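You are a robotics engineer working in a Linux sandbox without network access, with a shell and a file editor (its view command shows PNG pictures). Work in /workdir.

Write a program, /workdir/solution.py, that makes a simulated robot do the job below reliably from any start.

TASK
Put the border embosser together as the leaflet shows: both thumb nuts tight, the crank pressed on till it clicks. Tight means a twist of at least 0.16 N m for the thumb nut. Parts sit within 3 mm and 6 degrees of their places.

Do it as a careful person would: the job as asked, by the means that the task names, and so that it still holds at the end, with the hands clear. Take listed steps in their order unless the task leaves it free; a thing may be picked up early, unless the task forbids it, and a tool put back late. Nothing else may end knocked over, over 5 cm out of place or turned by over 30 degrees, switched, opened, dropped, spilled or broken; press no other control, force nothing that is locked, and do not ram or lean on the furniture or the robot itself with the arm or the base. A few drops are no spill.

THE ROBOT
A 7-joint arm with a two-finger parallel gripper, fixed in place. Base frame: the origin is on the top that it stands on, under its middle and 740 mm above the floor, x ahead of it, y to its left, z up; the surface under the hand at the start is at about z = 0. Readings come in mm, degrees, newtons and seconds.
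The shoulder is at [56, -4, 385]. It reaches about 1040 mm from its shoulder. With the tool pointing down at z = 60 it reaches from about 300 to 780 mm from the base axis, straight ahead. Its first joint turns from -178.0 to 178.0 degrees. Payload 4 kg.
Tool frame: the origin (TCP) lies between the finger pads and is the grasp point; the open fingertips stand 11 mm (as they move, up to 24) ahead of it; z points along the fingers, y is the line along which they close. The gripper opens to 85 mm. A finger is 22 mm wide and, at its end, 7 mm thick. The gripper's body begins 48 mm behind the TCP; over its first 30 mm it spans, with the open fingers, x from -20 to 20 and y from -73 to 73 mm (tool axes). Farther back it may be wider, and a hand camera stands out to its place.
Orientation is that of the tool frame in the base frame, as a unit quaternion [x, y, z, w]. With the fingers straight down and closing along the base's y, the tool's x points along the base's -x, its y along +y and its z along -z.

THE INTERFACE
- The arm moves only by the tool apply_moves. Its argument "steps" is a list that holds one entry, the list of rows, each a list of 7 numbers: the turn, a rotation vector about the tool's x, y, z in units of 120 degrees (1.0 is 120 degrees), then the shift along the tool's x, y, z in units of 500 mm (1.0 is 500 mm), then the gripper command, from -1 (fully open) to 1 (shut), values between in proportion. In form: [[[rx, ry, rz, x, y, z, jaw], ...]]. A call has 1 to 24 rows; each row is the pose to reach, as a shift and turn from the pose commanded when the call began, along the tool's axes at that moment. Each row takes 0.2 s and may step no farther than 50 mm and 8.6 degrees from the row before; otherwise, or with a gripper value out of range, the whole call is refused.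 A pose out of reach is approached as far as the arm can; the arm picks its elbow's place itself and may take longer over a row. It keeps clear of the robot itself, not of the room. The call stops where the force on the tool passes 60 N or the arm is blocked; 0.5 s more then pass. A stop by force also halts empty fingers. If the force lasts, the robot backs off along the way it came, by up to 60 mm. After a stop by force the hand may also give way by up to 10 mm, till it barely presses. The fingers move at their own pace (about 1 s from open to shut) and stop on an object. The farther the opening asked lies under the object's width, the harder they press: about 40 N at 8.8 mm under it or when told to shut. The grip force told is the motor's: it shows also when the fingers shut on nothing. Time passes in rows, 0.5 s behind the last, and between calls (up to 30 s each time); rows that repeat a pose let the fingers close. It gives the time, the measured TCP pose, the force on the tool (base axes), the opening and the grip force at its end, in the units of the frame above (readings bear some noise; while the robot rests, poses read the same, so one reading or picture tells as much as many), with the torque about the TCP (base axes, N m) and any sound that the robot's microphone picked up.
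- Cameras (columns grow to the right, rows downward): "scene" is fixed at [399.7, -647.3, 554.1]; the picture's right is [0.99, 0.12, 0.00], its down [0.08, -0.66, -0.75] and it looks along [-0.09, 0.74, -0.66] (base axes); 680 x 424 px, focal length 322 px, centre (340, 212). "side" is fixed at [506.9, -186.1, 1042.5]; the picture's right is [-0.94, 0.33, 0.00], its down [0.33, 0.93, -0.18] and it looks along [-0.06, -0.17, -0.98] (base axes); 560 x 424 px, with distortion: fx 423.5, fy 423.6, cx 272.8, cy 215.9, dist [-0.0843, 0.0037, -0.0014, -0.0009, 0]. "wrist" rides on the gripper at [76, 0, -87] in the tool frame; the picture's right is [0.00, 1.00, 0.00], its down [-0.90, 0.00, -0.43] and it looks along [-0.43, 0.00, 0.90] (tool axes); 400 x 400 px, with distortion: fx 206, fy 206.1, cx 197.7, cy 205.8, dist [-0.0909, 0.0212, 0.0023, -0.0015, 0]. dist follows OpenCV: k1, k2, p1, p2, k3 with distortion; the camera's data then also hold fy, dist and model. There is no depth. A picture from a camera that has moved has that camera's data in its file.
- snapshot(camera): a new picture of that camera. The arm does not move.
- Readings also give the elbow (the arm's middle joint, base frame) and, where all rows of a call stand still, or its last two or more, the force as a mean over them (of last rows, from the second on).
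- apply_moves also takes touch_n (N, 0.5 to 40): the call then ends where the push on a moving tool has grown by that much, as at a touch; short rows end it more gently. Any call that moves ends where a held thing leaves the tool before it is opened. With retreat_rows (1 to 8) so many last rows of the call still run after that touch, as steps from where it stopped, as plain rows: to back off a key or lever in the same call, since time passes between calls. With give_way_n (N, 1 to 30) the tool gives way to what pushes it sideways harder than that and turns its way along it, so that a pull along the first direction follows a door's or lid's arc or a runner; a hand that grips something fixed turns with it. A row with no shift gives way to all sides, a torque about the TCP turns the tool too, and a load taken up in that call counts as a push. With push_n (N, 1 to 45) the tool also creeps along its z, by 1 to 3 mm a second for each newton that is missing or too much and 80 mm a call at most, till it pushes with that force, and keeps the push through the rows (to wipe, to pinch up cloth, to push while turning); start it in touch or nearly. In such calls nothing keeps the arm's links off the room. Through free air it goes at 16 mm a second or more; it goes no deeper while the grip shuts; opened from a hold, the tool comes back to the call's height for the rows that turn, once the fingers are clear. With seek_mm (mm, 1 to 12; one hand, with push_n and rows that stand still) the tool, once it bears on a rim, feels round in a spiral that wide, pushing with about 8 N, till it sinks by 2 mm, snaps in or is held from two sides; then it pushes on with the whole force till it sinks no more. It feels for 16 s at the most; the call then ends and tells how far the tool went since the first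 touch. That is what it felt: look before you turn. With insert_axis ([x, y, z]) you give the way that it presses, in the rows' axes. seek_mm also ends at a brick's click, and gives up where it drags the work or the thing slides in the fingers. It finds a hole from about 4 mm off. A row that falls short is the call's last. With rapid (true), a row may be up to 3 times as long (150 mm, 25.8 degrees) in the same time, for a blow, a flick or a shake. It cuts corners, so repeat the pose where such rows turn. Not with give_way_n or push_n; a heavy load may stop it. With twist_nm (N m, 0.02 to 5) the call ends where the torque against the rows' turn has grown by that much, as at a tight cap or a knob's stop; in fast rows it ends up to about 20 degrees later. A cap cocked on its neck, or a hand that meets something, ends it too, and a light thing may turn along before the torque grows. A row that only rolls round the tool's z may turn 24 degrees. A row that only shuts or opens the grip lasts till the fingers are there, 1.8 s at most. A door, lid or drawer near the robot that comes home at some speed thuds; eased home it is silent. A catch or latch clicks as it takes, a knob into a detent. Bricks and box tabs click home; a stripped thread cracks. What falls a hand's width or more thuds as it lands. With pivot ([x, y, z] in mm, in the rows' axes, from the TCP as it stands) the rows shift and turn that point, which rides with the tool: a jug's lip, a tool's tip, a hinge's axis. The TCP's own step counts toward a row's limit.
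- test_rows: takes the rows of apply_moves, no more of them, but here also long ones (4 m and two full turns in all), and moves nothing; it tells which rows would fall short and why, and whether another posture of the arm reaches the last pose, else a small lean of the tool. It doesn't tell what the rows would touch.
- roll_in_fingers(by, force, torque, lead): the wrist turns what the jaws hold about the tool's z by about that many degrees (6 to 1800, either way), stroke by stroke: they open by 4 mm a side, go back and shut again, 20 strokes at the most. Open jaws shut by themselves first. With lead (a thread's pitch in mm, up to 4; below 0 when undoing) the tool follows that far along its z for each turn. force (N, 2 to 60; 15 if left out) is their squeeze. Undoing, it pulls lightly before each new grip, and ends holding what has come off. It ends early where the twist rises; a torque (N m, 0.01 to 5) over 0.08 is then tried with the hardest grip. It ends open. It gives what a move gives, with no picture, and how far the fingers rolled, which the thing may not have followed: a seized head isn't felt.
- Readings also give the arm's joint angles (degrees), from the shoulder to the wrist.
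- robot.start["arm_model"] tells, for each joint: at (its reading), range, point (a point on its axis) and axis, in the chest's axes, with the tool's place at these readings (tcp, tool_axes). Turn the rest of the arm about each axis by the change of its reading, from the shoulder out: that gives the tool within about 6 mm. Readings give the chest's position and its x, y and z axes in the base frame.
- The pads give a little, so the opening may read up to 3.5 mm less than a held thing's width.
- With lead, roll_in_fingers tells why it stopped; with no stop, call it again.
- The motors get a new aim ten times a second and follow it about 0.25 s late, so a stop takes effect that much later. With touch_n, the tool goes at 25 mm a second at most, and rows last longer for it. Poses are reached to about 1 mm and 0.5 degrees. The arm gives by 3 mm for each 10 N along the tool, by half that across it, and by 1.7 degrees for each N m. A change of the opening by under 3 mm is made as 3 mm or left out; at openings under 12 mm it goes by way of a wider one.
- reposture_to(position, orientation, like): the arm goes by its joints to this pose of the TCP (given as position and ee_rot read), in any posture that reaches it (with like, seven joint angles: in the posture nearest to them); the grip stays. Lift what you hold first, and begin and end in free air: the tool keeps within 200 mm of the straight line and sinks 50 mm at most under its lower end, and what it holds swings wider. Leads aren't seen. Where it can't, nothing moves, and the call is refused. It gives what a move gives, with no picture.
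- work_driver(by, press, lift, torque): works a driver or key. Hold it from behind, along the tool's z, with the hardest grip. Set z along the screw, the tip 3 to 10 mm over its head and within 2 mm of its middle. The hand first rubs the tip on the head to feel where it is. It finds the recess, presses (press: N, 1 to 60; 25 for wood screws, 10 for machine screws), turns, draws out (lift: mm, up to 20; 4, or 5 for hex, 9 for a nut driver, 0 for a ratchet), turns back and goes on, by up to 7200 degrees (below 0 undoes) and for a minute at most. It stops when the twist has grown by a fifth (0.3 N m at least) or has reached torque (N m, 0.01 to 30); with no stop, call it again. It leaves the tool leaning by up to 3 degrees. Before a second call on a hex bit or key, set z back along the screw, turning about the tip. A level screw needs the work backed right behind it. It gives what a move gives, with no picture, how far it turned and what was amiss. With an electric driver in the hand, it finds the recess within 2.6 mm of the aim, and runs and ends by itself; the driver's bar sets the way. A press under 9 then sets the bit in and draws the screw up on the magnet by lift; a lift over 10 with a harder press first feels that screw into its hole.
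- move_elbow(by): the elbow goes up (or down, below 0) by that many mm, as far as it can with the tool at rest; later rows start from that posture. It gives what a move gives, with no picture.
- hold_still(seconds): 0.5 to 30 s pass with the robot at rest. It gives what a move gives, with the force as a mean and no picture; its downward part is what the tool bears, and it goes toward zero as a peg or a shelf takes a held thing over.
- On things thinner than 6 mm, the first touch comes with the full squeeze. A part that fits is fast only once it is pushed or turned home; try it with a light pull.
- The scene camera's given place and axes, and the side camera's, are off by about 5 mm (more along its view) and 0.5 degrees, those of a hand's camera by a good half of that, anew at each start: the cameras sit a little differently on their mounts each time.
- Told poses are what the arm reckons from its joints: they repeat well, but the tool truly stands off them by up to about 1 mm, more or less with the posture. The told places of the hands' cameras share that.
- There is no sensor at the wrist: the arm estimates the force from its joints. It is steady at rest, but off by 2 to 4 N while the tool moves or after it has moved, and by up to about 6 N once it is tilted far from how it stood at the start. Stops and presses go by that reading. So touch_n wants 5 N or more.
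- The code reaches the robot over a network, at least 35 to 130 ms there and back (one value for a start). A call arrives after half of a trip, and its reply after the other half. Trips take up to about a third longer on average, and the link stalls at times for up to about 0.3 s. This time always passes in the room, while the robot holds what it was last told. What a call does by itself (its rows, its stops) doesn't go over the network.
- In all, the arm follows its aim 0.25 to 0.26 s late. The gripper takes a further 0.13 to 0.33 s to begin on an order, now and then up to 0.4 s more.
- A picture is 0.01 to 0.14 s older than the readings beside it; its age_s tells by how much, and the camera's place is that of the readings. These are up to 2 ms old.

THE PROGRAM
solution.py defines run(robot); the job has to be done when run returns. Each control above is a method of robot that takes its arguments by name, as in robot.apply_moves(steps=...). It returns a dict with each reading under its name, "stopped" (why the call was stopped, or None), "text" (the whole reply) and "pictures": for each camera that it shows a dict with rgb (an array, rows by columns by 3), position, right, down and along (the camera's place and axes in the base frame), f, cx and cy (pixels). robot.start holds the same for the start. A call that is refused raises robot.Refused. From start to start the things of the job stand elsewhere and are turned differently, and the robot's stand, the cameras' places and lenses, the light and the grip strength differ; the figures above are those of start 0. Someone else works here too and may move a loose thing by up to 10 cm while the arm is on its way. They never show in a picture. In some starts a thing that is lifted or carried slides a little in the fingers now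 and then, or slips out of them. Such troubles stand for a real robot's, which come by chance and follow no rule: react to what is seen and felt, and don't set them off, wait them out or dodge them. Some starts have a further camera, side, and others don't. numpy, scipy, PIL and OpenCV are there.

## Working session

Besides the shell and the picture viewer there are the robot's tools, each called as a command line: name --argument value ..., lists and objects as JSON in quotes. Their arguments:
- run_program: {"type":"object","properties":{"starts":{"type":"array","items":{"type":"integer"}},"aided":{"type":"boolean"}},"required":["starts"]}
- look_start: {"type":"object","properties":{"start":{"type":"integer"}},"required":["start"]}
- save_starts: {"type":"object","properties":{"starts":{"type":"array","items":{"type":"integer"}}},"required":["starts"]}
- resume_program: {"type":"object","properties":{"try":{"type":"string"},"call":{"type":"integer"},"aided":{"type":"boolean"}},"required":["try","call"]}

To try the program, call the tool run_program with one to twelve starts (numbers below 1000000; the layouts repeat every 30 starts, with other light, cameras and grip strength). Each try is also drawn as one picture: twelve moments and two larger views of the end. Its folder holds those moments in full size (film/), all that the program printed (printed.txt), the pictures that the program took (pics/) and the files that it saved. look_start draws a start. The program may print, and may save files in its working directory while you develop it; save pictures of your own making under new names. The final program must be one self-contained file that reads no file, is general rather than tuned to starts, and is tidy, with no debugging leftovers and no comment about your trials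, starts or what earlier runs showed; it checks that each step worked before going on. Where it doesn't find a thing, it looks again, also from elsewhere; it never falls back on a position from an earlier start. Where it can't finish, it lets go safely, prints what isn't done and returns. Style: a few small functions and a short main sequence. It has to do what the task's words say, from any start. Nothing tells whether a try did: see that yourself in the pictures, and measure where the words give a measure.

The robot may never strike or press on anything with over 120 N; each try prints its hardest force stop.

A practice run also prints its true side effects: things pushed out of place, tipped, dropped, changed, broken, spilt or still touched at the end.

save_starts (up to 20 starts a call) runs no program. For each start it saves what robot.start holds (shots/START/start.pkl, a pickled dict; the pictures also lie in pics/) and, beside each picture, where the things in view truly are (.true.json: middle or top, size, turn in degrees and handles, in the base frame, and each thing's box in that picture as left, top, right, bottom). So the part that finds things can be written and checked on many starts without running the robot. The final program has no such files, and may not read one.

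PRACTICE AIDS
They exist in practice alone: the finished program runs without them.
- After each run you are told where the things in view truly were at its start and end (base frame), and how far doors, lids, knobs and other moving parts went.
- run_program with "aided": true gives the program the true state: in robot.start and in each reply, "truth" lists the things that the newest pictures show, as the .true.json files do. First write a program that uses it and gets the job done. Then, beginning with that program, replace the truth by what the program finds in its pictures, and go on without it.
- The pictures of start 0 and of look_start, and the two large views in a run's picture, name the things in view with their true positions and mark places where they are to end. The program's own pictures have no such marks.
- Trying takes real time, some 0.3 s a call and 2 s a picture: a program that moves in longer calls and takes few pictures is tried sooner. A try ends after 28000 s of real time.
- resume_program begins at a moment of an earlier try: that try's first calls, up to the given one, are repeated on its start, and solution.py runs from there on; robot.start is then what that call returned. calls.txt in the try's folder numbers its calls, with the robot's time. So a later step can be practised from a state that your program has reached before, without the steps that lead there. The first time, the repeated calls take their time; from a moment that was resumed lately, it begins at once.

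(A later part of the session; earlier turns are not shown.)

```bash
cd /workdir && cat dev.py d6.py d7.py build.sh; cat xlib.py t3.py t4.py
```

```text
import pickle,glob,os,time,sys
from mont import mont
for _f in sorted(glob.glob('/workdir/src/[a-w]_*.py')): exec(compile(open(_f).read(),_f,'exec'))
np.set_printoptions(precision=2,suppress=True,linewidth=200)
def load(f): return pickle.load(open(f,'rb'))
def mkview(f,cam):
    d=load(f); return View(d['pic'],cam,d['pose'],d['opening'])
def setup(run):
    T=load(run+'/all.tru'); pl=[t for t in T if t['name']=='bridge plate'][0]
    base=pose([*pl['centre'][:2],8],[0,0,pl['yaw']])@shift(y=102)
    d=load(run+'/cal1.pkl'); cam=Camera(d['pic'],d['pose'][:3,3])
    base=calibrate(cam,[mkview(f'{run}/cal{k}.pkl',cam) for k in range(3)],base)
    return T,cam,base
def crop(view,shape,place,size=250,half=None,text='',extra=()):
    _,q,_,_=view.lines(shape,place); c=(q.min(0)+q.max(0))/2; h=half or max(np.ptp(q,axis=0).max()*.7,12); sc=size/2/h
    im=cv2.warpAffine(view.picture['rgb'][...,::-1],np.array([[sc,0,-sc*(c[0]-h)],[0,sc,-sc*(c[1]-h)]]),(size,size),flags=cv2.INTER_CUBIC)
    for u,ok in zip((q-c+h)*sc,view.at(view.clear,q)): cv2.circle(im,tuple(np.round(u).astype(int)),1,(0,255,0) if ok else (0,0,255),-1)
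    for i,l in enumerate(text.split('\n')): cv2.putText(im,l,(2,12+13*i),0,.42,(0,255,255))
    return im
RUNS=sorted(glob.glob('/workdir/runs/00[89]_*'))
SH={'bush':BUSH,'nut':NUT,'brass':BRASS,'rubber':RUBBER,'guide':GUIDE,'sleeve':SLEEVE,'plate':PLATE,'crank':CRANK}
def kind_of(t):
    k=[s for s in SH if s in t['name']]; return k[0] if k else None
def setup2(run):
    f=run+'/setup.pk'
    if os.path.exists(f): return load(f)
    T,cam,base=setup(run); cam2=Camera(*(lambda d:(d['pic'],d['pose'][:3,3]))(load(run+'/cal1.pkl')))
    m0=cam2.mount; V=[mkview(g,cam2) for g in sorted(glob.glob(run+'/cal*.pkl')+glob.glob(run+'/hi*.pkl')+glob.glob(run+'/lo*.pkl'))]
    base=calibrate(cam2,V,base); pickle.dump((T,cam2.mount,base),open(f,'wb')); return T,cam2.mount,base
def rig(run):
    T,m,base=setup2(run); d=load(run+'/cal1.pkl'); cam=Camera(d['pic'],d['pose'][:3,3]); cam.mount=m; return T,cam,base
from dev import *
import json
O=[]
for s in range(30):
    st=load(f'shots/{s}/start.pkl'); t0=time.time(); tool=pose(st['position'],Rotation.from_quat(st['ee_rot']).as_matrix())
    V=[View(p,Camera(p,p['position'])) if n!='wrist' else View(p,Camera(p,tool[:3,3]),tool,85) for n,p in st['pictures'].items()]
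    for v in V: v.expect([])
    C=spots(V,'teal',np.eye(4),np.arange(-300,1000,8),np.arange(-900,900,8),[24],4,4)
    R=[]
    for c in C:
        P=search(LAID_OUT,V,[pose((*c[:2],8),(0,0,y)) for y in range(0,360,15)],100,10)[0]
        P=search(LAID_OUT,V,[P@spin(z=y) for y in range(-12,13,3)],30,5)[0]
        R.append((sum(v.tally(LAID_OUT,P,np.zeros((1,3)))[0] for v in V),P))
    R.sort(key=lambda r:-r[0]); P=R[0][1]
    pl=[t for f in glob.glob(f'shots/{s}/pics/*.true.json') for t in json.load(open(f))['things'] if 'plate' in t['name']][0]
    B=pose([*pl['centre'][:2],8],[0,0,pl['yaw']])@shift(y=102); E=inverse(B)@P
    print(s,len(V),len(C),E[:2,3].round(),round(heading(E[:3,0])),[int(r[0]/1000) for r in R],round(time.time()-t0,1))
from dev import *
O=[]
for run in RUNS[int(sys.argv[1])::2]:
    T,cam,base=rig(run); t0=time.time()
    V=[mkview(f,cam) for f in sorted(glob.glob(run+'/hi*.pkl')+glob.glob(run+'/lo*.pkl')+glob.glob(run+'/cal*.pkl'))]
    mat=np.median(np.vstack([v.at(v.image,q)[v.at(v.clear,q)>0] for v in V for q in [v.project(apply(base,BOARD.patches[:,:3]))]]),axis=0); cam.gains=MAT_COLOUR/mat
    W=Table(base); W.find_leaflet(V); L=W.fixed[-1]; lt=[t for t in T if 'leaflet' in t['name']]
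    print(run[-8:],'leaflet',apply(L.pose,(0,0,0))+L.pose[:3,1]*(1,1,0)/.451*96-lt[0]['centre'] if lt else None,round(wrap(heading(L.pose[:3,0])-lt[0]['yaw'])) if lt else None,round(time.time()-t0,1))
    O.append(crop(V[4],LEAFLET,L.pose,size=400))
    for k,n in (('plate',1),('brass',1),('rubber',1),('crank',1),('nut',2),('bush',4),('guide',2),('sleeve',2)):
        t0=time.time(); n0=len(W.loose); W.find(SH[k],V,n); o=''
        for s,sh,P in W.debug:
            m=apply(P,SH[k].middle); t=min((t for t in T if kind_of(t)==k),key=lambda t:np.linalg.norm(t['centre']-m)); e=np.linalg.norm(t['centre']-m)
            o+=f" {'*' if any(x.pose is P for x in W.loose) else ''}{sh:.2f}"+(f"(e{e:.0f} t{tilt_of(P):.0f}/{t['tilt']})" if e<20 else '(X)')
        print('   ',k,o,'%.1fs'%(time.time()-t0))
mont(O,5,f'v/a{sys.argv[1]}.png')
#!/bin/bash
cat "$@" > solution.py
import pickle,time,builtins
np.set_printoptions(precision=1,suppress=True,linewidth=200)
def print(*a): builtins.print(*a,file=open('log.txt','a'))
class X:
    def __init__(s,robot):
        s.robot=robot; s.a=Arm(robot); s.truth={}; s.n=0; s.see(robot.start)
        s.cam=Camera(robot.start['pictures']['wrist'],s.a.pose[:3,3]) if 'wrist' in robot.start.get('pictures',{}) else None
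    def see(s,r):
        for t in r.get('truth',[]): s.truth[t['name'],tuple(t['centre'])]=t
    def log(s,tag,text=False):
        r=s.a.reply; print(tag,'t',r['time_s'],'pos',r['position'],'F',r['wrist_force'],'M',r['moment'],'op',r['opening'],r['finger_force'],r['stopped'],r.get('sound'))
        if text: print('      >>',{k:v for k,v in r.items() if k not in ('time_s','position','ee_rot','wrist_force','moment','opening','finger_force','joint angles','elbow','chest position','chest axes','text','pictures','truth','stopped') and 'joints allow' not in k},[l for l in r['text'].split('\n') if ':' not in l[:45] or 'stop' in l[:20]])
    def snap(s,name):
        a=s.a; a.read(s.robot.hold_still(seconds=0.5)); r=s.robot.snapshot(camera='wrist'); s.see(r); s.last=r['truth']
        pickle.dump(dict(pic=r['pictures']['wrist'],pose=a.pose,opening=a.opening,truth=r['truth']),open(f'{s.n:02d}{name}.pkl','wb')); s.n+=1
        if s.cam is None: s.cam=Camera(r['pictures']['wrist'],a.pose[:3,3])
        return View(r['pictures']['wrist'],s.cam,a.pose,a.opening)
    def goto(s,T,z=0,fine=False):
        a=s.a
        top=max(z,a.pose[2,3],T[2,3]); up=shift(z=top-a.pose[2,3])@a.pose; over=shift(z=top-T[2,3])@T
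        path=(between(a.pose,up) if top>a.pose[2,3]+1 else [])+between(up,over)+(between(over,T) if top>T[2,3]+1 else [])
        txt=s.robot.test_rows(steps=a.steps(path[:24]))['text']
        drift=abs(a.joints-a.posture_for(a.pose)).max()
        if drift>50 or 'every row' not in txt:
            a.move(up); a.repose(over,a.posture_for(over)); print('  repose'); a.move(T)
        else: a.follow(path+[T,T])
        if a.reply['stopped']: s.log('  STOP',True); raise Failed()
        e=[(inverse(T)@a.pose)[:3,3]]
        if fine:
            a.read(s.robot.hold_still(seconds=0.5)); e.append((inverse(T)@a.pose)[:3,3]); a.follow([T,T]); e.append((inverse(T)@a.pose)[:3,3]); a.follow([T,T]); e.append((inverse(T)@a.pose)[:3,3])
            print('   err',*e,turn_of(inverse(T)@a.pose))
def lean(T):
    out=unit((T[:3,3]-SHOULDER)*(1,1,0)); ax=np.cross(out,UP)
    for l in (0,8,-8,16,-16,24,-24,32,40):
        U=pose(T[:3,3],(spin(*ax*l)@T)[:3,:3])
        if reachable(U) and reachable(shift(z=40)@U): return U
def yaw_for(c,base_yaw,period):
    return min(np.arange(-360,361,period)+base_yaw,key=lambda y:abs(roll_of(downward(c,y))))
import pickle,time,builtins
np.set_printoptions(precision=1,suppress=True,linewidth=200)
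def print(*a): builtins.print(*a,file=open('log.txt','a'))
class X:
    def __init__(s,robot):
        s.robot=robot; s.a=Arm(robot); s.truth={}; s.n=0; s.see(robot.start)
        s.cam=Camera(robot.start['pictures']['wrist'],s.a.pose[:3,3]) if 'wrist' in robot.start.get('pictures',{}) else None
    def see(s,r):
        for t in r.get('truth',[]): s.truth[t['name'],tuple(t['centre'])]=t
    def log(s,tag,text=False):
        r=s.a.reply; print(tag,'t',r['time_s'],'pos',r['position'],'F',r['wrist_force'],'M',r['moment'],'op',r['opening'],r['finger_force'],r['stopped'],r.get('sound'))
        if text: print('      >>',{k:v for k,v in r.items() if k not in ('time_s','position','ee_rot','wrist_force','moment','opening','finger_force','joint angles','elbow','chest position','chest axes','text','pictures','truth','stopped') and 'joints allow' not in k},[l for l in r['text'].split('\n') if ':' not in l[:45] or 'stop' in l[:20]])
    def snap(s,name):
        a=s.a; a.read(s.robot.hold_still(seconds=0.5)); r=s.robot.snapshot(camera='wrist'); s.see(r); s.last=r['truth']
        pickle.dump(dict(pic=r['pictures']['wrist'],pose=a.pose,opening=a.opening,truth=r['truth']),open(f'{s.n:02d}{name}.pkl','wb')); s.n+=1
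        if s.cam is None: s.cam=Camera(r['pictures']['wrist'],a.pose[:3,3])
        return View(r['pictures']['wrist'],s.cam,a.pose,a.opening)
    def goto(s,T,z=0,fine=False):
        a=s.a
        top=max(z,a.pose[2,3],T[2,3]); up=shift(z=top-a.pose[2,3])@a.pose; over=shift(z=top-T[2,3])@T
        path=(between(a.pose,up) if top>a.pose[2,3]+1 else [])+between(up,over)+(between(over,T) if top>T[2,3]+1 else [])
        txt=s.robot.test_rows(steps=a.steps(path[:24]))['text']
        drift=abs(a.joints-a.posture_for(a.pose)).max()
        if drift>50 or 'every row' not in txt:
            a.move(up); a.repose(over,a.posture_for(over)); print('  repose'); a.move(T)
        else: a.follow(path+[T,T])
        if a.reply['stopped']: s.log('  STOP',True); raise Failed()
        e=[(inverse(T)@a.pose)[:3,3]]
        if fine:
            a.read(s.robot.hold_still(seconds=0.5)); e.append((inverse(T)@a.pose)[:3,3]); a.follow([T,T]); e.append((inverse(T)@a.pose)[:3,3]); a.follow([T,T]); e.append((inverse(T)@a.pose)[:3,3])
            print('   err',*e,turn_of(inverse(T)@a.pose))
def lean(T):
    out=unit((T[:3,3]-SHOULDER)*(1,1,0)); ax=np.cross(out,UP)
    for l in (0,8,-8,16,-16,24,-24,32,40):
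        U=pose(T[:3,3],(spin(*ax*l)@T)[:3,:3])
        if reachable(U) and reachable(shift(z=40)@U): return U
def yaw_for(c,base_yaw,period):
    return min(np.arange(-360,361,period)+base_yaw,key=lambda y:abs(roll_of(downward(c,y))))
def run(robot):
    x=X(robot); a=x.a
    pl=[t for t in x.truth.values() if t['name']=='bridge plate'][0]
    B=pose([*pl['centre'][:2],8],[0,0,pl['yaw']])@shift(y=102)
    az=heading(B[:3,3]-SHOULDER); V=[]
    for k,(ro,pit,dx,dy,dz) in enumerate(((-100,0,-60,-25,117),(0,12,0,30,150),(100,0,60,-25,117),(0,0,0,-70,117))):
        x.goto(downward(apply(B,(dx,dy,dz)),az+180+ro)@spin(y=pit)); V.append(x.snap('cal'))
    B=calibrate(x.cam,V,B); print('B',B[:3,3],heading(B[:3,0])); pickle.dump((B,x.cam.mount),open('base.pk','wb'))
    T=list(x.truth.values()); get=lambda n:[t for t in T if n in t['name']]
    T=[t for t in T if t['tilt']<3 or 'crank' in t['name']]
    bu,gu,sl,nu=get('bush'),get('guide'),get('sleeve'),get('nut')
    jobs=[(bu[0],BUSH_SHAPE,(-15.3,0,9),9,22,7),(bu[1],BUSH_SHAPE,(15.3,0,9),9,22,7),
      (get('rubber')[0],RUBBER_SHAPE,(-15.3,0,10),30,30,16),(get('brass')[0],BRASS_SHAPE,(15.3,0,10),30,30,16),
      (gu[0],GUIDE_SHAPE,(0,29,8),32,20,8),(gu[1],GUIDE_SHAPE,(0,-29,8),32,20,8),
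      (sl[0],SLEEVE_SHAPE,(-62,0,16),26,18,68),(sl[1],SLEEVE_SHAPE,(62,0,16),26,18,68),
      (pl,PLATE_SHAPE,(0,0,62.4),1.5,30,34),
      (bu[2],BUSH_SHAPE,(-15.3,0,63.4),9,22,15),(bu[-1],BUSH_SHAPE,(15.3,0,63.4),9,22,33),
      (nu[0],NUT_SHAPE,(-62,0,70.4),5,28,14),(nu[-1],NUT_SHAPE,(62,0,70.4),5,28,14)]
    by=heading(B[:3,0])
    def job(t,sh,at,tip,w,depth):
        print('==',t['name'],t['centre'])
        c=np.array(t['centre']); P=pose(c,[0,0,t['yaw']])@shift(*-sh.middle)
        off=90 if sh is GUIDE_SHAPE else 0
        y=yaw_for(c,t['yaw']+off,180) if sh in(GUIDE_SHAPE,PLATE_SHAPE) else heading(c-SHOULDER)+180
        V=[]; a.jaws=OPEN
        for j,s in enumerate((-45,45)):
            x.goto(lean(downward([c[0],c[1],125],y)@shift(x=-20,y=s)),135); V.append(x.snap('near'))
        z=P[2,3]; P=refine(sh,V,P,stiffness=(.02,.02,1,3,3,.02)); print('  fit',apply(P,sh.middle),tilt_of(P))
        if sh in(GUIDE_SHAPE,PLATE_SHAPE): y=yaw_for(c,heading(P[:3,0])+off,180)
        z=18.3 if sh is PLATE_SHAPE else 8.3
        G=downward([P[0,3],P[1,3],z+tip+23],y); a.jaws=w+16
        x.goto(G,fine=True); x.log('  at'); a.grip(w-9); x.log('  grip')
        a.move(shift(z=30)@G,15); x.snap('held'); x.log('  lifted')
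        goal=apply(B,at); H=downward(goal+(0,0,tip+23),yaw_for(goal,by+off,180))
        if sh is BRASS_SHAPE: x.goto(shift(*B[:3,0]*3+UP*22)@H,125+tip+23)
        x.goto(shift(z=depth+6)@H,0 if sh is BRASS_SHAPE else 125+tip+23,fine=True); x.snap('over'); x.log('  over')
        a.move(shift(z=-3)@H,5,touch_n=7); x.log('  down dz %.1f'%(a.pose[2,3]-H[2,3]),True)
        if a.pose[2,3]-H[2,3]>1.5 and sh is not NUT_SHAPE:
            a.follow([a.pose]*3,push_n=12,seek_mm=4); x.log('  seek d '+str(a.pose[:3,3]-H[:3,3]),True)
        if sh is NUT_SHAPE:
            for k in range(3):
                a.read(robot.roll_in_fingers(by=1800,torque=0.25,lead=1.25)); x.log('  roll dz %.1f'%(a.pose[2,3]-H[2,3]),True)
        a.grip(w+10); a.rise(25); a.jaws=OPEN; a.rise(45); x.snap('after'); print('  truth',[(u['name'],apply(inverse(B),u['centre']),u['tilt']) for u in x.last if u['name']==t['name'] and np.linalg.norm(u['centre']-B[:3,3])<130])

    for t,*rest in jobs:
        for k in range(3):
            try: job(t,*rest); break
            except Failed:
                a.jaws=OPEN; a.rise(60); x.snap('lost'); p=a.pose[:3,3]
                c=[u for u in x.last if u['name']==t['name']]; print('  seen',c)
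                if not c: return
                t=min(c,key=lambda u:np.linalg.norm(u['centre']-p))
                if t['tilt']>3: return
def run(robot):
    x=X.__new__(X); x.robot=robot; x.truth={}; x.n=0; x.cam=None
    x.a=a=Arm(robot); z0=a.pose[2,3]
    def look():
        x.snap('nut'); return [(u['centre'],u['yaw']) for u in x.last if 'base' in u['name'] or ('nut' in u['name'] and u['centre'][2]>50)]
    c=np.array([506.7,-40.5,0]); az=heading(c-SHOULDER)+180
    def at(roll): return downward(c+(0,0,78.5+3.5+23),az-roll)
    for g in (25,25,24,22,19):
        a.jaws=38; a.follow([at(r) for r in np.linspace(-roll_of(a.pose),-80,14)]+[at(-80)]); a.grip(g); print('grip',g,a.reply['finger_force'],a.reply['moment'],look())
        for j in range(16):
            a.follow([at(-80+10*j+5),at(-80+10*j+10)]*1+[at(-80+10*j+10)]); r=a.reply
            print('   roll %.1f'%-roll_of(a.pose),r['moment'][2],r['wrist_force'],r['stopped'],[l for l in r['text'].split('\n') if 'sound' in l or 'heard' in l],look() if j%2 else '')
        a.grip(38); x.log('open'); print(look())
```

View /workdir/start0/pics/000_scene.png

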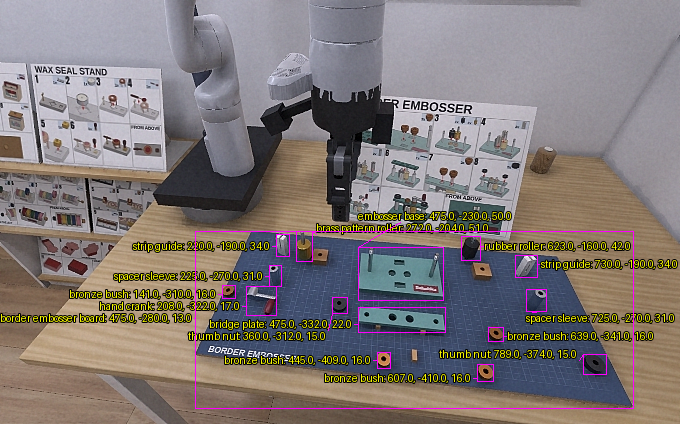

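View /workdir/v/leaf.png

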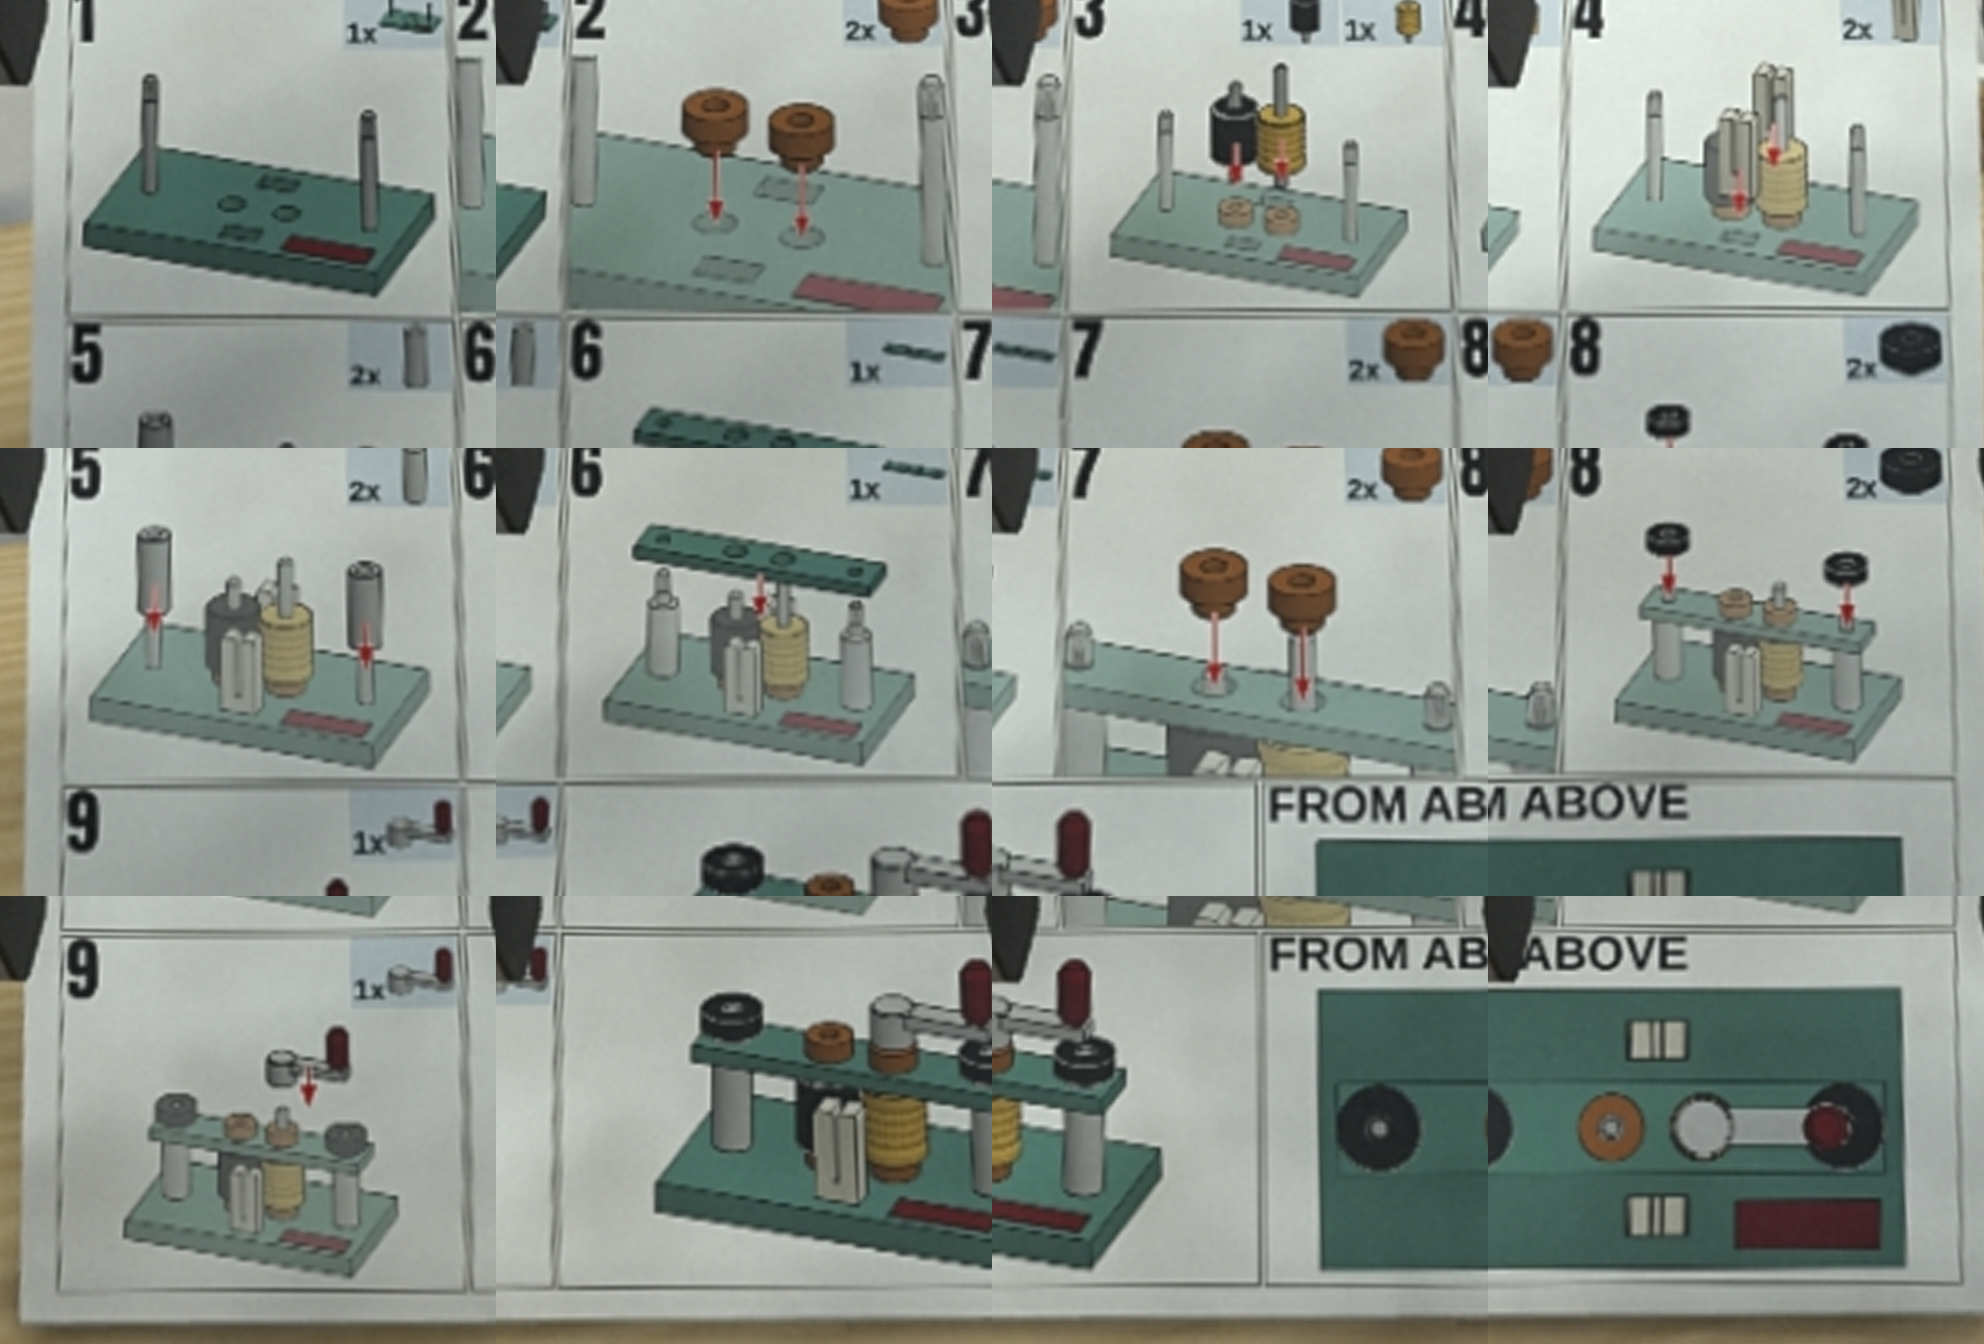

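```bash
cd /workdir && ls runs runs/008_start0* 2>/dev/null | head -120; cat tab.py; python3 tab.py | head -70; grep -c repose runs/012*/log.txt
```

```text
runs:
002_start1
004_start1
005_start1
006_start0
007_start10
007_start17
008_start10
008_start17
009_start11
009_start12
009_start13
009_start15
009_start2
009_start21
009_start6
009_start9
010_start22
010_start23
011_start22
012_start27
012_start52
012_start57
013_start52
014_start52
015_start52
import json,glob,pickle,sys
for s in range(30):
    T={}
    for f in glob.glob(f'shots/{s}/pics/*.true.json'):
        for t in json.load(open(f))['things']:
            T[(t['name'],tuple(t['centre']))]=t
    st=pickle.load(open(f'shots/{s}/start.pkl','rb'))
    print('==',s,st['position'],st['ee_rot'],list(st['pictures']),st['pictures']['scene']['position'],st['pictures']['scene']['f'],st['pictures']['scene']['rgb'].shape, st['pictures']['wrist']['f'], st['chest position'])
    o=''
    for k in sorted(T):
        t=T[k]
        o+=f" | {t['name'].split()[-1] if 'roller' not in t['name'] else t['name'].split()[0]} {t['centre'][0]:.0f},{t['centre'][1]:.0f},{t['centre'][2]:.0f} y{t['yaw']:.0f}"+(f" t{t['tilt']}" if t['tilt'] else '')
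    print(o)
== 0 [367.6, -307.8, 287.3] [0.001, 1.0, 0.0, 0.0] ['scene', 'wrist', 'side'] [ 399.7 -647.3  554.1] 321.5 (424, 680, 3) 206.0 [0.1, -0.0, 384.7]
 | board 475,-280,13 y0 | brass 272,-204,51 y-15 | plate 475,-332,22 y0 | bush 141,-310,16 y-147 | bush 445,-409,16 y-147 | bush 607,-410,16 y-167 | bush 639,-341,16 y-96 | base 475,-230,50 y0 | crank 208,-322,17 y-3 t90 | rubber 623,-160,42 y50 | sleeve 225,-270,31 y0 | sleeve 725,-270,31 y0 | guide 220,-190,34 y-20 | guide 730,-190,34 y20 | nut 360,-312,15 y50 | nut 789,-374,15 y32
== 1 [543.9, -9.8, 297.2] [0.0, 1.0, 0.001, 0.002] ['scene', 'wrist', 'side'] [ 219.8 -647.3  714.1] 261.4 (424, 680, 3) 206.0 [0.1, -0.2, 384.8]
 | leaflet 523,38,133 y-16 | brass 576,-152,51 y107 | plate 475,-332,22 y0 | bush 200,-320,16 y-86 | bush 367,-330,16 y30 | bush 573,-393,16 y-11 | bush 647,-428,16 y47 | base 475,-230,50 y0 | crank 468,-444,13 y-9 t90 | rubber 659,-163,42 y90 | sleeve 225,-270,31 y0 | sleeve 725,-270,31 y0 | guide 220,-190,34 y-20 | guide 730,-190,34 y20 | nut 163,-170,15 y-7 | nut 793,-262,15 y-95
== 2 [536.4, 89.4, 329.4] [0.001, 1.0, 0.0, 0.001] ['scene', 'wrist', 'side'] [219.8 647.7 713.7] 282.8 (424, 680, 3) 206.0 [-0.0, -0.1, 384.8]
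 | leaflet 373,-44,133 y180 | brass 660,72,43 y-59 | plate 425,332,22 y180 | bush 267,369,16 y-68 | bush 307,385,16 y100 | bush 393,372,16 y-93 | bush 544,332,16 y-166 | base 425,230,50 y180 | crank 542,438,13 y-75 t91 | rubber 452,145,42 y77 | sleeve 175,270,31 y180 | sleeve 675,270,31 y180 | guide 170,190,34 y-160 | guide 680,190,34 y160 | nut 311,241,15 y-127 | nut 741,141,15 y-52
== 3 [483.3, 57.7, 333.5] [0.001, 1.0, 0.0, 0.001] ['scene', 'wrist', 'side'] [220.4 647.5 714. ] 305.0 (424, 680, 3) 206.0 [-0.1, -0.2, 384.8]
 | leaflet 478,42,133 y179 | brass 527,181,51 y-142 | plate 425,382,22 y-180 | bush 319,441,16 y-22 | bush 549,345,16 y-51 | bush 655,446,16 y91 | bush 694,403,16 y-44 | base 425,280,50 y-180 | crank 263,426,17 y-79 t90 | rubber 265,204,42 y165 | sleeve 175,320,31 y-180 | sleeve 675,320,31 y-180 | guide 170,240,34 y-160 | guide 680,240,34 y160 | nut 101,351,15 y124 | nut 749,280,15 y-39
== 4 [276.8, 486.7, 279.4] [0.0, 1.0, 0.0, 0.0] ['scene', 'wrist', 'side'] [221.3 649.  553.3] 271.5 (424, 680, 3) 206.0 [0.1, 0.1, 384.8]
 | board 375,330,13 y180 | brass 466,191,51 y-51 | plate 375,382,22 y180 | bush 77,418,16 y75 | bush 376,488,9 y43 t2 | bush 675,266,16 y-177 | bush 708,214,16 y161 | base 375,280,50 y180 | crank 545,482,13 y73 t90 | rubber 250,186,42 y125 | sleeve 125,320,31 y180 | sleeve 625,320,31 y180 | guide 120,240,34 y-160 | guide 630,240,34 y160 | nut 184,475,15 y-109 | nut 255,309,15 y12
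== 5 [173.3, 389.9, 321.0] [0.0, 1.0, 0.001, 0.001] ['scene', 'wrist', 'side'] [220.5 647.9 553.7] 330.1 (424, 680, 3) 206.0 [0.1, -0.0, 384.9]
 | board 375,330,13 y-180 | brass 582,232,51 y-73 | plate 375,382,22 y-180 | bush 59,360,16 y116 | bush 63,283,16 y-175 | bush 421,433,16 y105 | bush 689,328,16 y66 | base 375,280,50 y-180 | crank 189,492,13 y144 t91 | rubber 502,191,42 y-114 | sleeve 125,320,31 y-180 | sleeve 625,320,31 y-180 | guide 120,240,34 y-160 | guide 630,240,34 y160 | nut 312,439,15 y-40 | nut 479,460,15 y-102
== 6 [488.9, 111.6, 282.3] [-0.001, 1.0, 0.0, 0.001] ['scene', 'wrist', 'side'] [ 400.6 -497.4  554.1] 329.5 (424, 680, 3) 206.0 [-0.2, 0.1, 384.9]
 | board 498,39,13 y135 | brass 517,-148,51 y155 | plate 535,76,22 y135 | bush 386,98,16 y97 | bush 404,281,16 y-116 | bush 519,245,10 y155 t59 | bush 590,-27,16 y-126 | base 463,4,50 y135 | crank 334,308,17 y51 t90 | rubber 325,77,43 y-84 t1 | sleeve 315,209,31 y135 | sleeve 668,-145,31 y135 | guide 254,156,34 y155 | guide 615,-205,34 y115 | nut 462,218,15 y-122 | nut 532,190,15 y-143
== 7 [413.4, 102.0, 266.4] [0.0, 1.0, 0.0, 0.0] ['scene', 'wrist', 'side'] [399.1 647.6 553.9] 321.8 (424, 680, 3) 206.0 [0.0, -0.1, 384.6]
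 | leaflet 428,9,133 y-166 | brass 573,223,51 y-170 | plate 375,382,22 y-180 | bush 40,376,16 y160 | bush 268,369,16 y-9 | bush 669,206,16 y-4 | bush 721,294,16 y26 | base 375,280,50 y-180 | crank 162,455,17 y-55 t90 | rubber 488,221,42 y13 | sleeve 125,320,31 y180 | sleeve 625,320,31 y-180 | guide 120,240,34 y-160 | guide 630,240,34 y160 | nut 57,320,15 y161 | nut 412,479,15 y-158
== 8 [542.1, -33.2, 280.6] [-0.001, 1.0, 0.001, 0.0] ['scene', 'wrist', 'side'] [ 52.4 499.3 553.9] 274.3 (424, 680, 3) 206.0 [-0.1, 0.0, 384.8]
 | leaflet 429,-42,133 y-177 | brass 543,146,51 y-103 | plate 425,332,22 y180 | bush 159,419,16 y157 | bush 523,408,16 y65 | bush 654,466,8 y-23 t180 | bush 719,320,16 y-16 | base 425,230,50 y180 | crank 656,371,17 y67 t90 | rubber 302,135,42 y111 | sleeve 175,270,31 y180 | sleeve 675,270,31 y180 | guide 170,190,34 y-160 | guide 680,190,34 y160 | nut 110,306,15 y72 | nut 738,254,15 y-173
== 9 [305.2, -415.2, 267.8] [0.0, 1.0, -0.001, -0.001] ['scene', 'wrist', 'side'] [  50.4 -499.4  713. ] 271.0 (424, 680, 3) 206.0 [-0.1, -0.0, 384.8]
 | board 280,-425,13 y90 | brass 149,-601,51 y59 | plate 332,-425,22 y90 | bush 229,-245,16 y-60 | bush 246,-573,16 y-18 | bush 329,-162,16 y84 | bush 378,-734,16 y-105 | base 230,-425,50 y90 | crank 347,-606,17 y146 t90 | rubber 177,-298,42 y-118 | sleeve 270,-675,31 y90 | sleeve 270,-175,31 y90 | guide 190,-680,34 y70 | guide 190,-170,34 y110 | nut 407,-139,15 y109 | nut 436,-476,12 y179 t44
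== 10 [332.6, 430.2, 252.9] [0.001, 1.0, 0.0, 0.0] ['scene', 'wrist', 'side'] [220.1 647.8 553.7] 314.8 (424, 680, 3) 206.0 [-0.1, -0.0, 384.8]
 | board 425,280,13 y180 | brass 287,184,51 y-119 | plate 425,332,22 y180 | bush 289,306,16 y169 | bush 363,375,16 y-82 | bush 471,465,8 y-172 t180 | bush 577,274,16 y95 | base 425,230,50 y180 | crank 559,434,16 y33 t75 | rubber 570,146,42 y-45 | sleeve 175,270,31 y180 | sleeve 675,270,31 y180 | guide 170,190,34 y-160 | guide 680,190,34 y160 | nut 339,426,15 y90 | nut 744,240,15 y164
== 11 [506.8, 78.2, 292.7] [0.0, 1.0, 0.0, 0.001] ['scene', 'wrist', 'side'] [222.  499.7 713.5] 229.1 (424, 680, 3) 206.0 [-0.1, -0.0, 385.0]
 | leaflet 405,18,133 y-177 | brass 669,246,23 y-81 t90 | plate 425,382,22 y180 | bush 175,433,16 y89 | bush 456,451,16 y8 | bush 504,461,16 y-58 | bush 539,286,16 y-21 | base 425,280,50 y180 | crank 748,359,17 y122 t90 | rubber 339,198,42 y-164 | sleeve 175,320,31 y180 | sleeve 675,320,31 y180 | guide 170,240,34 y-160 | guide 822,142,10 y-165 t90 | nut 136,331,15 y88 | nut 288,441,15 y-59
== 12 [143.5, 436.6, 321.5] [0.0, 1.0, 0.0, 0.0] ['scene', 'wrist', 'side'] [219.5 647.3 554.1] 246.6 (424, 680, 3) 206.0 [-0.1, 0.0, 384.9]
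 | board 425,330,13 y-180 | brass 542,127,22 y-17 t73 | plate 425,382,22 y-180 | bush 95,301,16 y-51 | bush 205,363,16 y-73 | bush 557,278,16 y92 | bush 735,279,16 y3 | base 425,280,50 y-180 | crank 647,415,17 y-32 t90 | rubber 286,189,42 y162 | sleeve 175,320,31 y-180 | sleeve 675,320,31 y-180 | guide 170,240,34 y-160 | guide 680,240,34 y160 | nut 334,462,15 y-11 | nut 546,366,15 y167
== 13 [539.8, 61.8, 340.2] [0.0, 1.0, 0.0, 0.0] ['scene', 'wrist', 'side'] [400.4 647.3 554.1] 292.8 (424, 680, 3) 206.0 [0.1, -0.0, 385.0]
 | leaflet 367,-12,133 y176 | brass 481,144,51 y-130 | plate 425,332,22 y-180 | bush 108,317,16 y127 | bush 236,366,16 y-14 | bush 431,377,16 y46 | bush 463,446,11 y-179 t90 | base 425,230,50 y-180 | crank 185,431,13 y-43 t91 | rubber 274,161,42 y-33 | sleeve 175,270,31 y-180 | sleeve 675,270,31 y180 | guide 170,190,34 y-160 | guide 680,190,34 y160 | nut 300,408,15 y-29 | nut 643,404,15 y-10
== 14 [346.8, -280.4, 283.8] [0.0, 1.0, 0.0, 0.0] ['scene', 'wrist', 'side'] [ 221.5 -499.6  553.2] 259.6 (424, 680, 3) 206.0 [-0.1, 0.0, 384.8]
 | board 475,-280,13 y0 | brass 238,-137,51 y115 | plate 475,-332,22 y0 | bush 182,-303,16 y-148 | bush 290,-438,9 y26 t2 | bush 322,-238,16 y35 | bush 609,-280,16 y70 | base 475,-230,50 y0 | crank 437,-395,17 y36 t90 | rubber 648,-154,42 y-61 | sleeve 225,-270,31 y0 | sleeve 725,-270,31 y0 | guide 220,-190,34 y-20 | guide 730,-190,34 y20 | nut 167,-167,15 y165 | nut 726,-314,15 y115
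== 15 [527.3, 142.3, 326.8] [0.0, 1.0, 0.0, 0.0] ['scene', 'wrist', 'side'] [ 51.9 499.8 713.4] 329.2 (424, 680, 3) 206.0 [-0.1, 0.0, 384.9]
 | leaflet 408,-40,133 y172 | brass 415,132,51 y-177 | plate 425,332,22 y180 | bush 131,308,16 y4 | bush 558,386,16 y100 | bush 600,400,16 y-52 | bush 729,240,16 y-111 | base 425,230,50 y180 | crank 411,414,17 y-2 t90 | rubber 363,89,18 y17 t80 | sleeve 175,270,31 y180 | sleeve 675,270,31 y180 | guide 170,190,34 y-160 | guide 680,190,34 y160 | nut 285,333,15 y92 | nut 541,309,15 y2
== 16 [300.3, 414.3, 271.1] [-0.002, 1.0, -0.001, 0.0] ['scene', 'wrist', 'side'] [ 399.2 -497.8  713.8] 319.3 (424, 680, 3) 206.0 [0.1, -0.2, 384.7]
 | brass 473,-124,51 y141 | plate 535,76,22 y135 | bush 548,216,10 y139 t59 | bush 612,84,16 y150 | bush 698,-36,16 y0 | bush 793,-80,16 y-150 | crank 632,-68,17 y138 t90 | rubber 367,-15,42 y-154 | sleeve 315,209,31 y135 | sleeve 668,-145,31 y135 | guide 254,156,34 y155 | guide 615,-205,34 y115 | nut 234,261,15 y62 | nut 623,-282,15 y-91
== 17 [281.3, 398.0, 338.5] [-0.002, 1.0, 0.0, 0.001] ['scene', 'wrist', 'side'] [220.9 647.7 553.9] 323.6 (424, 680, 3) 206.0 [0.0, -0.0, 384.8]
 | board 425,330,13 y180 | brass 601,184,51 y60 | plate 425,382,22 y180 | bush 316,297,16 y-158 | bush 358,491,10 y-167 t59 | bush 694,398,16 y91 | bush 740,422,16 y-130 | base 425,280,50 y180 | crank 597,437,17 y176 t90 | rubber 430,200,42 y124 | sleeve 175,320,31 y180 | sleeve 675,320,31 y180 | guide 170,240,34 y-160 | guide 680,240,34 y160 | nut 269,314,15 y-160 | nut 710,487,11 y149 t38
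== 18 [198.5, 498.8, 320.4] [0.0, 1.0, 0.0, 0.0] ['scene', 'wrist', 'side'] [399.2 498.7 713.2] 269.9 (424, 680, 3) 206.0 [-0.0, 0.0, 384.9]
 | board 425,280,13 y180 | brass 647,-9,43 y9 | plate 425,332,22 y180 | bush 171,343,16 y123 | bush 327,408,16 y104 | bush 607,227,16 y165 | bush 730,192,16 y-39 | crank 511,398,17 y161 t90 | rubber 376,141,42 y-35 | sleeve 175,270,31 y180 | sleeve 675,270,31 y-180 | guide 170,190,34 y-160 | guide 680,190,34 y160 | nut 441,412,15 y-98 | nut 718,343,15 y1
== 19 [360.4, -379.2, 266.0] [0.0, 1.0, 0.0, 0.0] ['scene', 'wrist', 'side'] [  51.1 -497.4  714.4] 256.0 (424, 680, 3) 206.0 [-0.1, -0.1, 384.7]
 | board 463,-74,13 y45 | brass 240,-102,51 y-37 | plate 500,-111,22 y45 | bush 229,-238,16 y-89 | bush 534,38,16 y-11 | bush 598,-94,16 y68 | bush 684,110,16 y114 | base 428,-39,50 y45 | crank 410,-341,13 y-122 t90 | rubber 430,82,42 y-62 | sleeve 279,-244,31 y45 | sleeve 633,110,31 y45 | guide 219,-191,34 y25 | guide 580,170,34 y65 | nut 397,-219,15 y-62 | nut 771,13,12 y164 t43
== 20 [566.7, -62.4, 333.7] [-0.001, 1.0, 0.0, 0.001] ['scene', 'wrist', 'side'] [400.3 497.5 553.9] 249.9 (424, 680, 3) 206.0 [0.1, 0.0, 384.9]
 | leaflet 423,-31,133 y169 | brass 686,88,43 y134 | plate 425,332,22 y180 | bush 406,375,17 y106 t9 | bush 465,397,16 y109 | bush 532,329,16 y76 | bush 639,428,16 y-123 | crank 160,350,17 y-37 t90 | rubber 396,140,42 y-18 | sleeve 175,270,31 y180 | sleeve 675,270,31 y180 | guide 170,190,34 y-160 | guide 680,190,34 y160 | nut 246,408,15 y-52 | nut 761,293,15 y-52
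== 21 [87.7, 451.7, 281.3] [0.0, 1.0, 0.0, 0.0] ['scene', 'wrist', 'side'] [398.9 647.7 554. ] 294.5 (424, 680, 3) 206.0 [0.1, 0.1, 384.8]
 | brass 645,143,51 y65 | plate 425,332,22 y180 | bush 108,248,16 y-80 | bush 331,405,16 y-47 | bush 532,308,16 y2 | bush 762,325,16 y-145 | crank 587,365,17 y66 t90 | rubber 316,186,25 y-128 t83 | sleeve 175,270,31 y-180 | sleeve 675,270,31 y180 | guide 170,190,34 y-160 | guide 680,190,34 y160 | nut 241,342,15 y-166 | nut 730,133,15 y150
== 22 [377.0, 365.9, 315.5] [0.0, 1.0, 0.0, 0.0] ['scene', 'wrist', 'side'] [ 400.3 -497.2  554.3] 316.4 (424, 680, 3) 206.0 [0.1, -0.1, 384.9]
 | brass 410,-62,51 y-165 | plate 535,76,22 y135 | bush 286,299,16 y-81 | bush 324,270,16 y-84 | bush 560,-78,16 y51 | bush 641,-232,16 y46 | crank 655,70,17 y145 t90 | rubber 370,74,42 y140 | sleeve 315,209,31 y135 | sleeve 668,-145,31 y135 | guide 255,156,34 y155 | guide 615,-205,34 y115 | nut 604,132,15 y-140 | nut 724,-65,15 y-81
== 23 [542.2, 41.5, 278.2] [-0.004, 1.0, 0.001, 0.002] ['scene', 'wrist', 'side'] [220.5 498.3 713.4] 308.5 (424, 680, 3) 206.0 [0.0, 0.0, 384.8]
 | board 498,39,13 y135 | brass 520,-162,51 y111 | plate 535,76,22 y135 | bush 421,269,16 y-60 | bush 547,194,16 y118 | bush 671,90,10 y153 t65 | bush 769,-121,16 y-135 | base 463,4,50 y135 | crank 466,257,17 y-141 t90 | rubber 272,76,42 y176 | sleeve 315,209,31 y135 | sleeve 668,-145,31 y135 | guide 254,156,34 y155 | guide 615,-205,34 y115 | nut 237,219,15 y-134 | nut 656,-191,15 y25
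== 24 [263.6, 475.2, 252.2] [0.0, 1.0, 0.0, 0.0] ['scene', 'wrist', 'side'] [ 49.7 647.9 713.6] 256.4 (424, 680, 3) 206.0 [0.1, 0.1, 384.8]
 | board 425,280,13 y-180 | brass 432,154,51 y-91 | plate 425,332,22 y-180 | bush 128,368,16 y-77 | bush 129,231,16 y-128 | bush 688,364,16 y-43 | bush 753,326,16 y34 | base 425,230,50 y-180 | crank 353,411,17 y-59 t85 | rubber 293,214,42 y144 | sleeve 175,270,31 y-180 | sleeve 675,270,31 y-180 | guide 170,190,34 y-160 | guide 680,190,34 y160 | nut 267,402,15 y-166 | nut 634,417,15 y65
== 25 [460.0, 144.4, 299.3] [0.0, 1.0, 0.0, 0.0] ['scene', 'wrist', 'side'] [220.5 497.8 553.7] 279.1 (424, 680, 3) 206.0 [-0.1, -0.1, 385.0]
 | leaflet 381,-37,133 y173 | brass 434,150,51 y-54 | plate 425,332,22 y-180 | bush 182,414,16 y148 | bush 289,341,16 y-168 | bush 485,374,16 y-76 | bush 757,200,16 y47 | base 425,230,50 y-180 | crank 394,427,13 y-7 t90 | rubber 381,145,42 y-94 | sleeve 175,270,31 y-180 | sleeve 675,270,31 y-180 | guide 170,190,34 y-160 | guide 680,190,34 y160 | nut 269,440,9 y52 t13 | nut 630,422,15 y96
== 26 [239.9, 392.3, 329.8] [0.0, 1.0, 0.0, 0.0] ['scene', 'wrist', 'side'] [399.  649.  713.2] 310.7 (424, 680, 3) 206.0 [-0.1, -0.1, 384.8]
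 | board 425,280,13 y180 | brass 549,180,51 y143 | plate 425,332,22 y180 | bush 163,424,16 y-11 | bush 355,422,16 y66 | bush 710,418,16 y-124 | bush 737,151,16 y43 | base 425,230,50 y180 | crank 272,438,13 y-22 t90 | rubber 269,158,42 y162 | sleeve 175,270,31 y180 | sleeve 675,270,31 y180 | guide 170,190,34 y-160 | guide 680,190,34 y160 | nut 225,387,15 y38 | nut 610,383,15 y-92
== 27 [496.0, -219.3, 334.9] [0.0, 1.0, 0.001, -0.001] ['scene', 'wrist', 'side'] [222.4 498.5 554.4] 238.3 (424, 680, 3) 206.0 [-0.1, -0.2, 384.8]
 | board 525,70,13 y0 | brass 402,203,51 y-29 | plate 525,18,22 y0 | bush 224,202,16 y160 | bush 483,-50,16 y165 | bush 537,-72,16 y102 | bush 664,106,16 y54 | crank 393,0,17 y-129 t90 | rubber 668,212,42 y-25 | sleeve 275,80,31 y0 | sleeve 775,80,31 y0 | guide 270,160,34 y-20 | guide 780,160,34 y20 | nut 605,-56,15 y141 | nut 768,-76,15 y-45
== 28 [527.9, 129.6, 316.7] [0.001, 1.0, 0.0, 0.0] ['scene', 'wrist', 'side'] [220.9 647.5 554.1] 275.7 (424, 680, 3) 206.0 [-0.1, 0.1, 385.0]
 | leaflet 430,10,133 y-169 | brass 500,229,51 y142 | plate 375,382,22 y180 | bush 110,282,16 y-126 | bush 155,385,16 y147 | bush 504,477,16 y-93 | bush 762,282,8 y-173 t180 | base 375,280,50 y180 | crank 412,440,17 y-176 t90 | rubber 249,189,42 y36 | sleeve 125,320,31 y180 | sleeve 625,320,31 y180 | guide 120,240,34 y-160 | guide 630,240,34 y160 | nut 229,427,15 y-7 | nut 672,293,15 y-36
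== 29 [171.5, 426.7, 350.4] [0.0, 1.0, 0.0, 0.0] ['scene', 'wrist', 'side'] [400.2 500.8 713. ] 235.0 (424, 680, 3) 206.0 [0.1, 0.1, 384.7]
 | board 375,330,13 y180 | brass 491,199,51 y-167 | plate 375,382,22 y180 | bush 201,428,16 y180 | bush 422,488,9 y-32 t2 | bush 527,317,16 y13 | bush 617,494,10 y165 t59 | base 375,280,50 y180 | crank 112,434,17 y-51 t90 | rubber 306,204,42 y-82 | sleeve 125,320,31 y180 | sleeve 625,320,31 y180 | guide 120,240,34 y-160 | guide 630,240,34 y160 | nut 464,428,15 y-91 | nut 512,444,15 y20
runs/012_start27/log.txt:1
runs/012_start52/log.txt:1
runs/012_start57/log.txt:3
```

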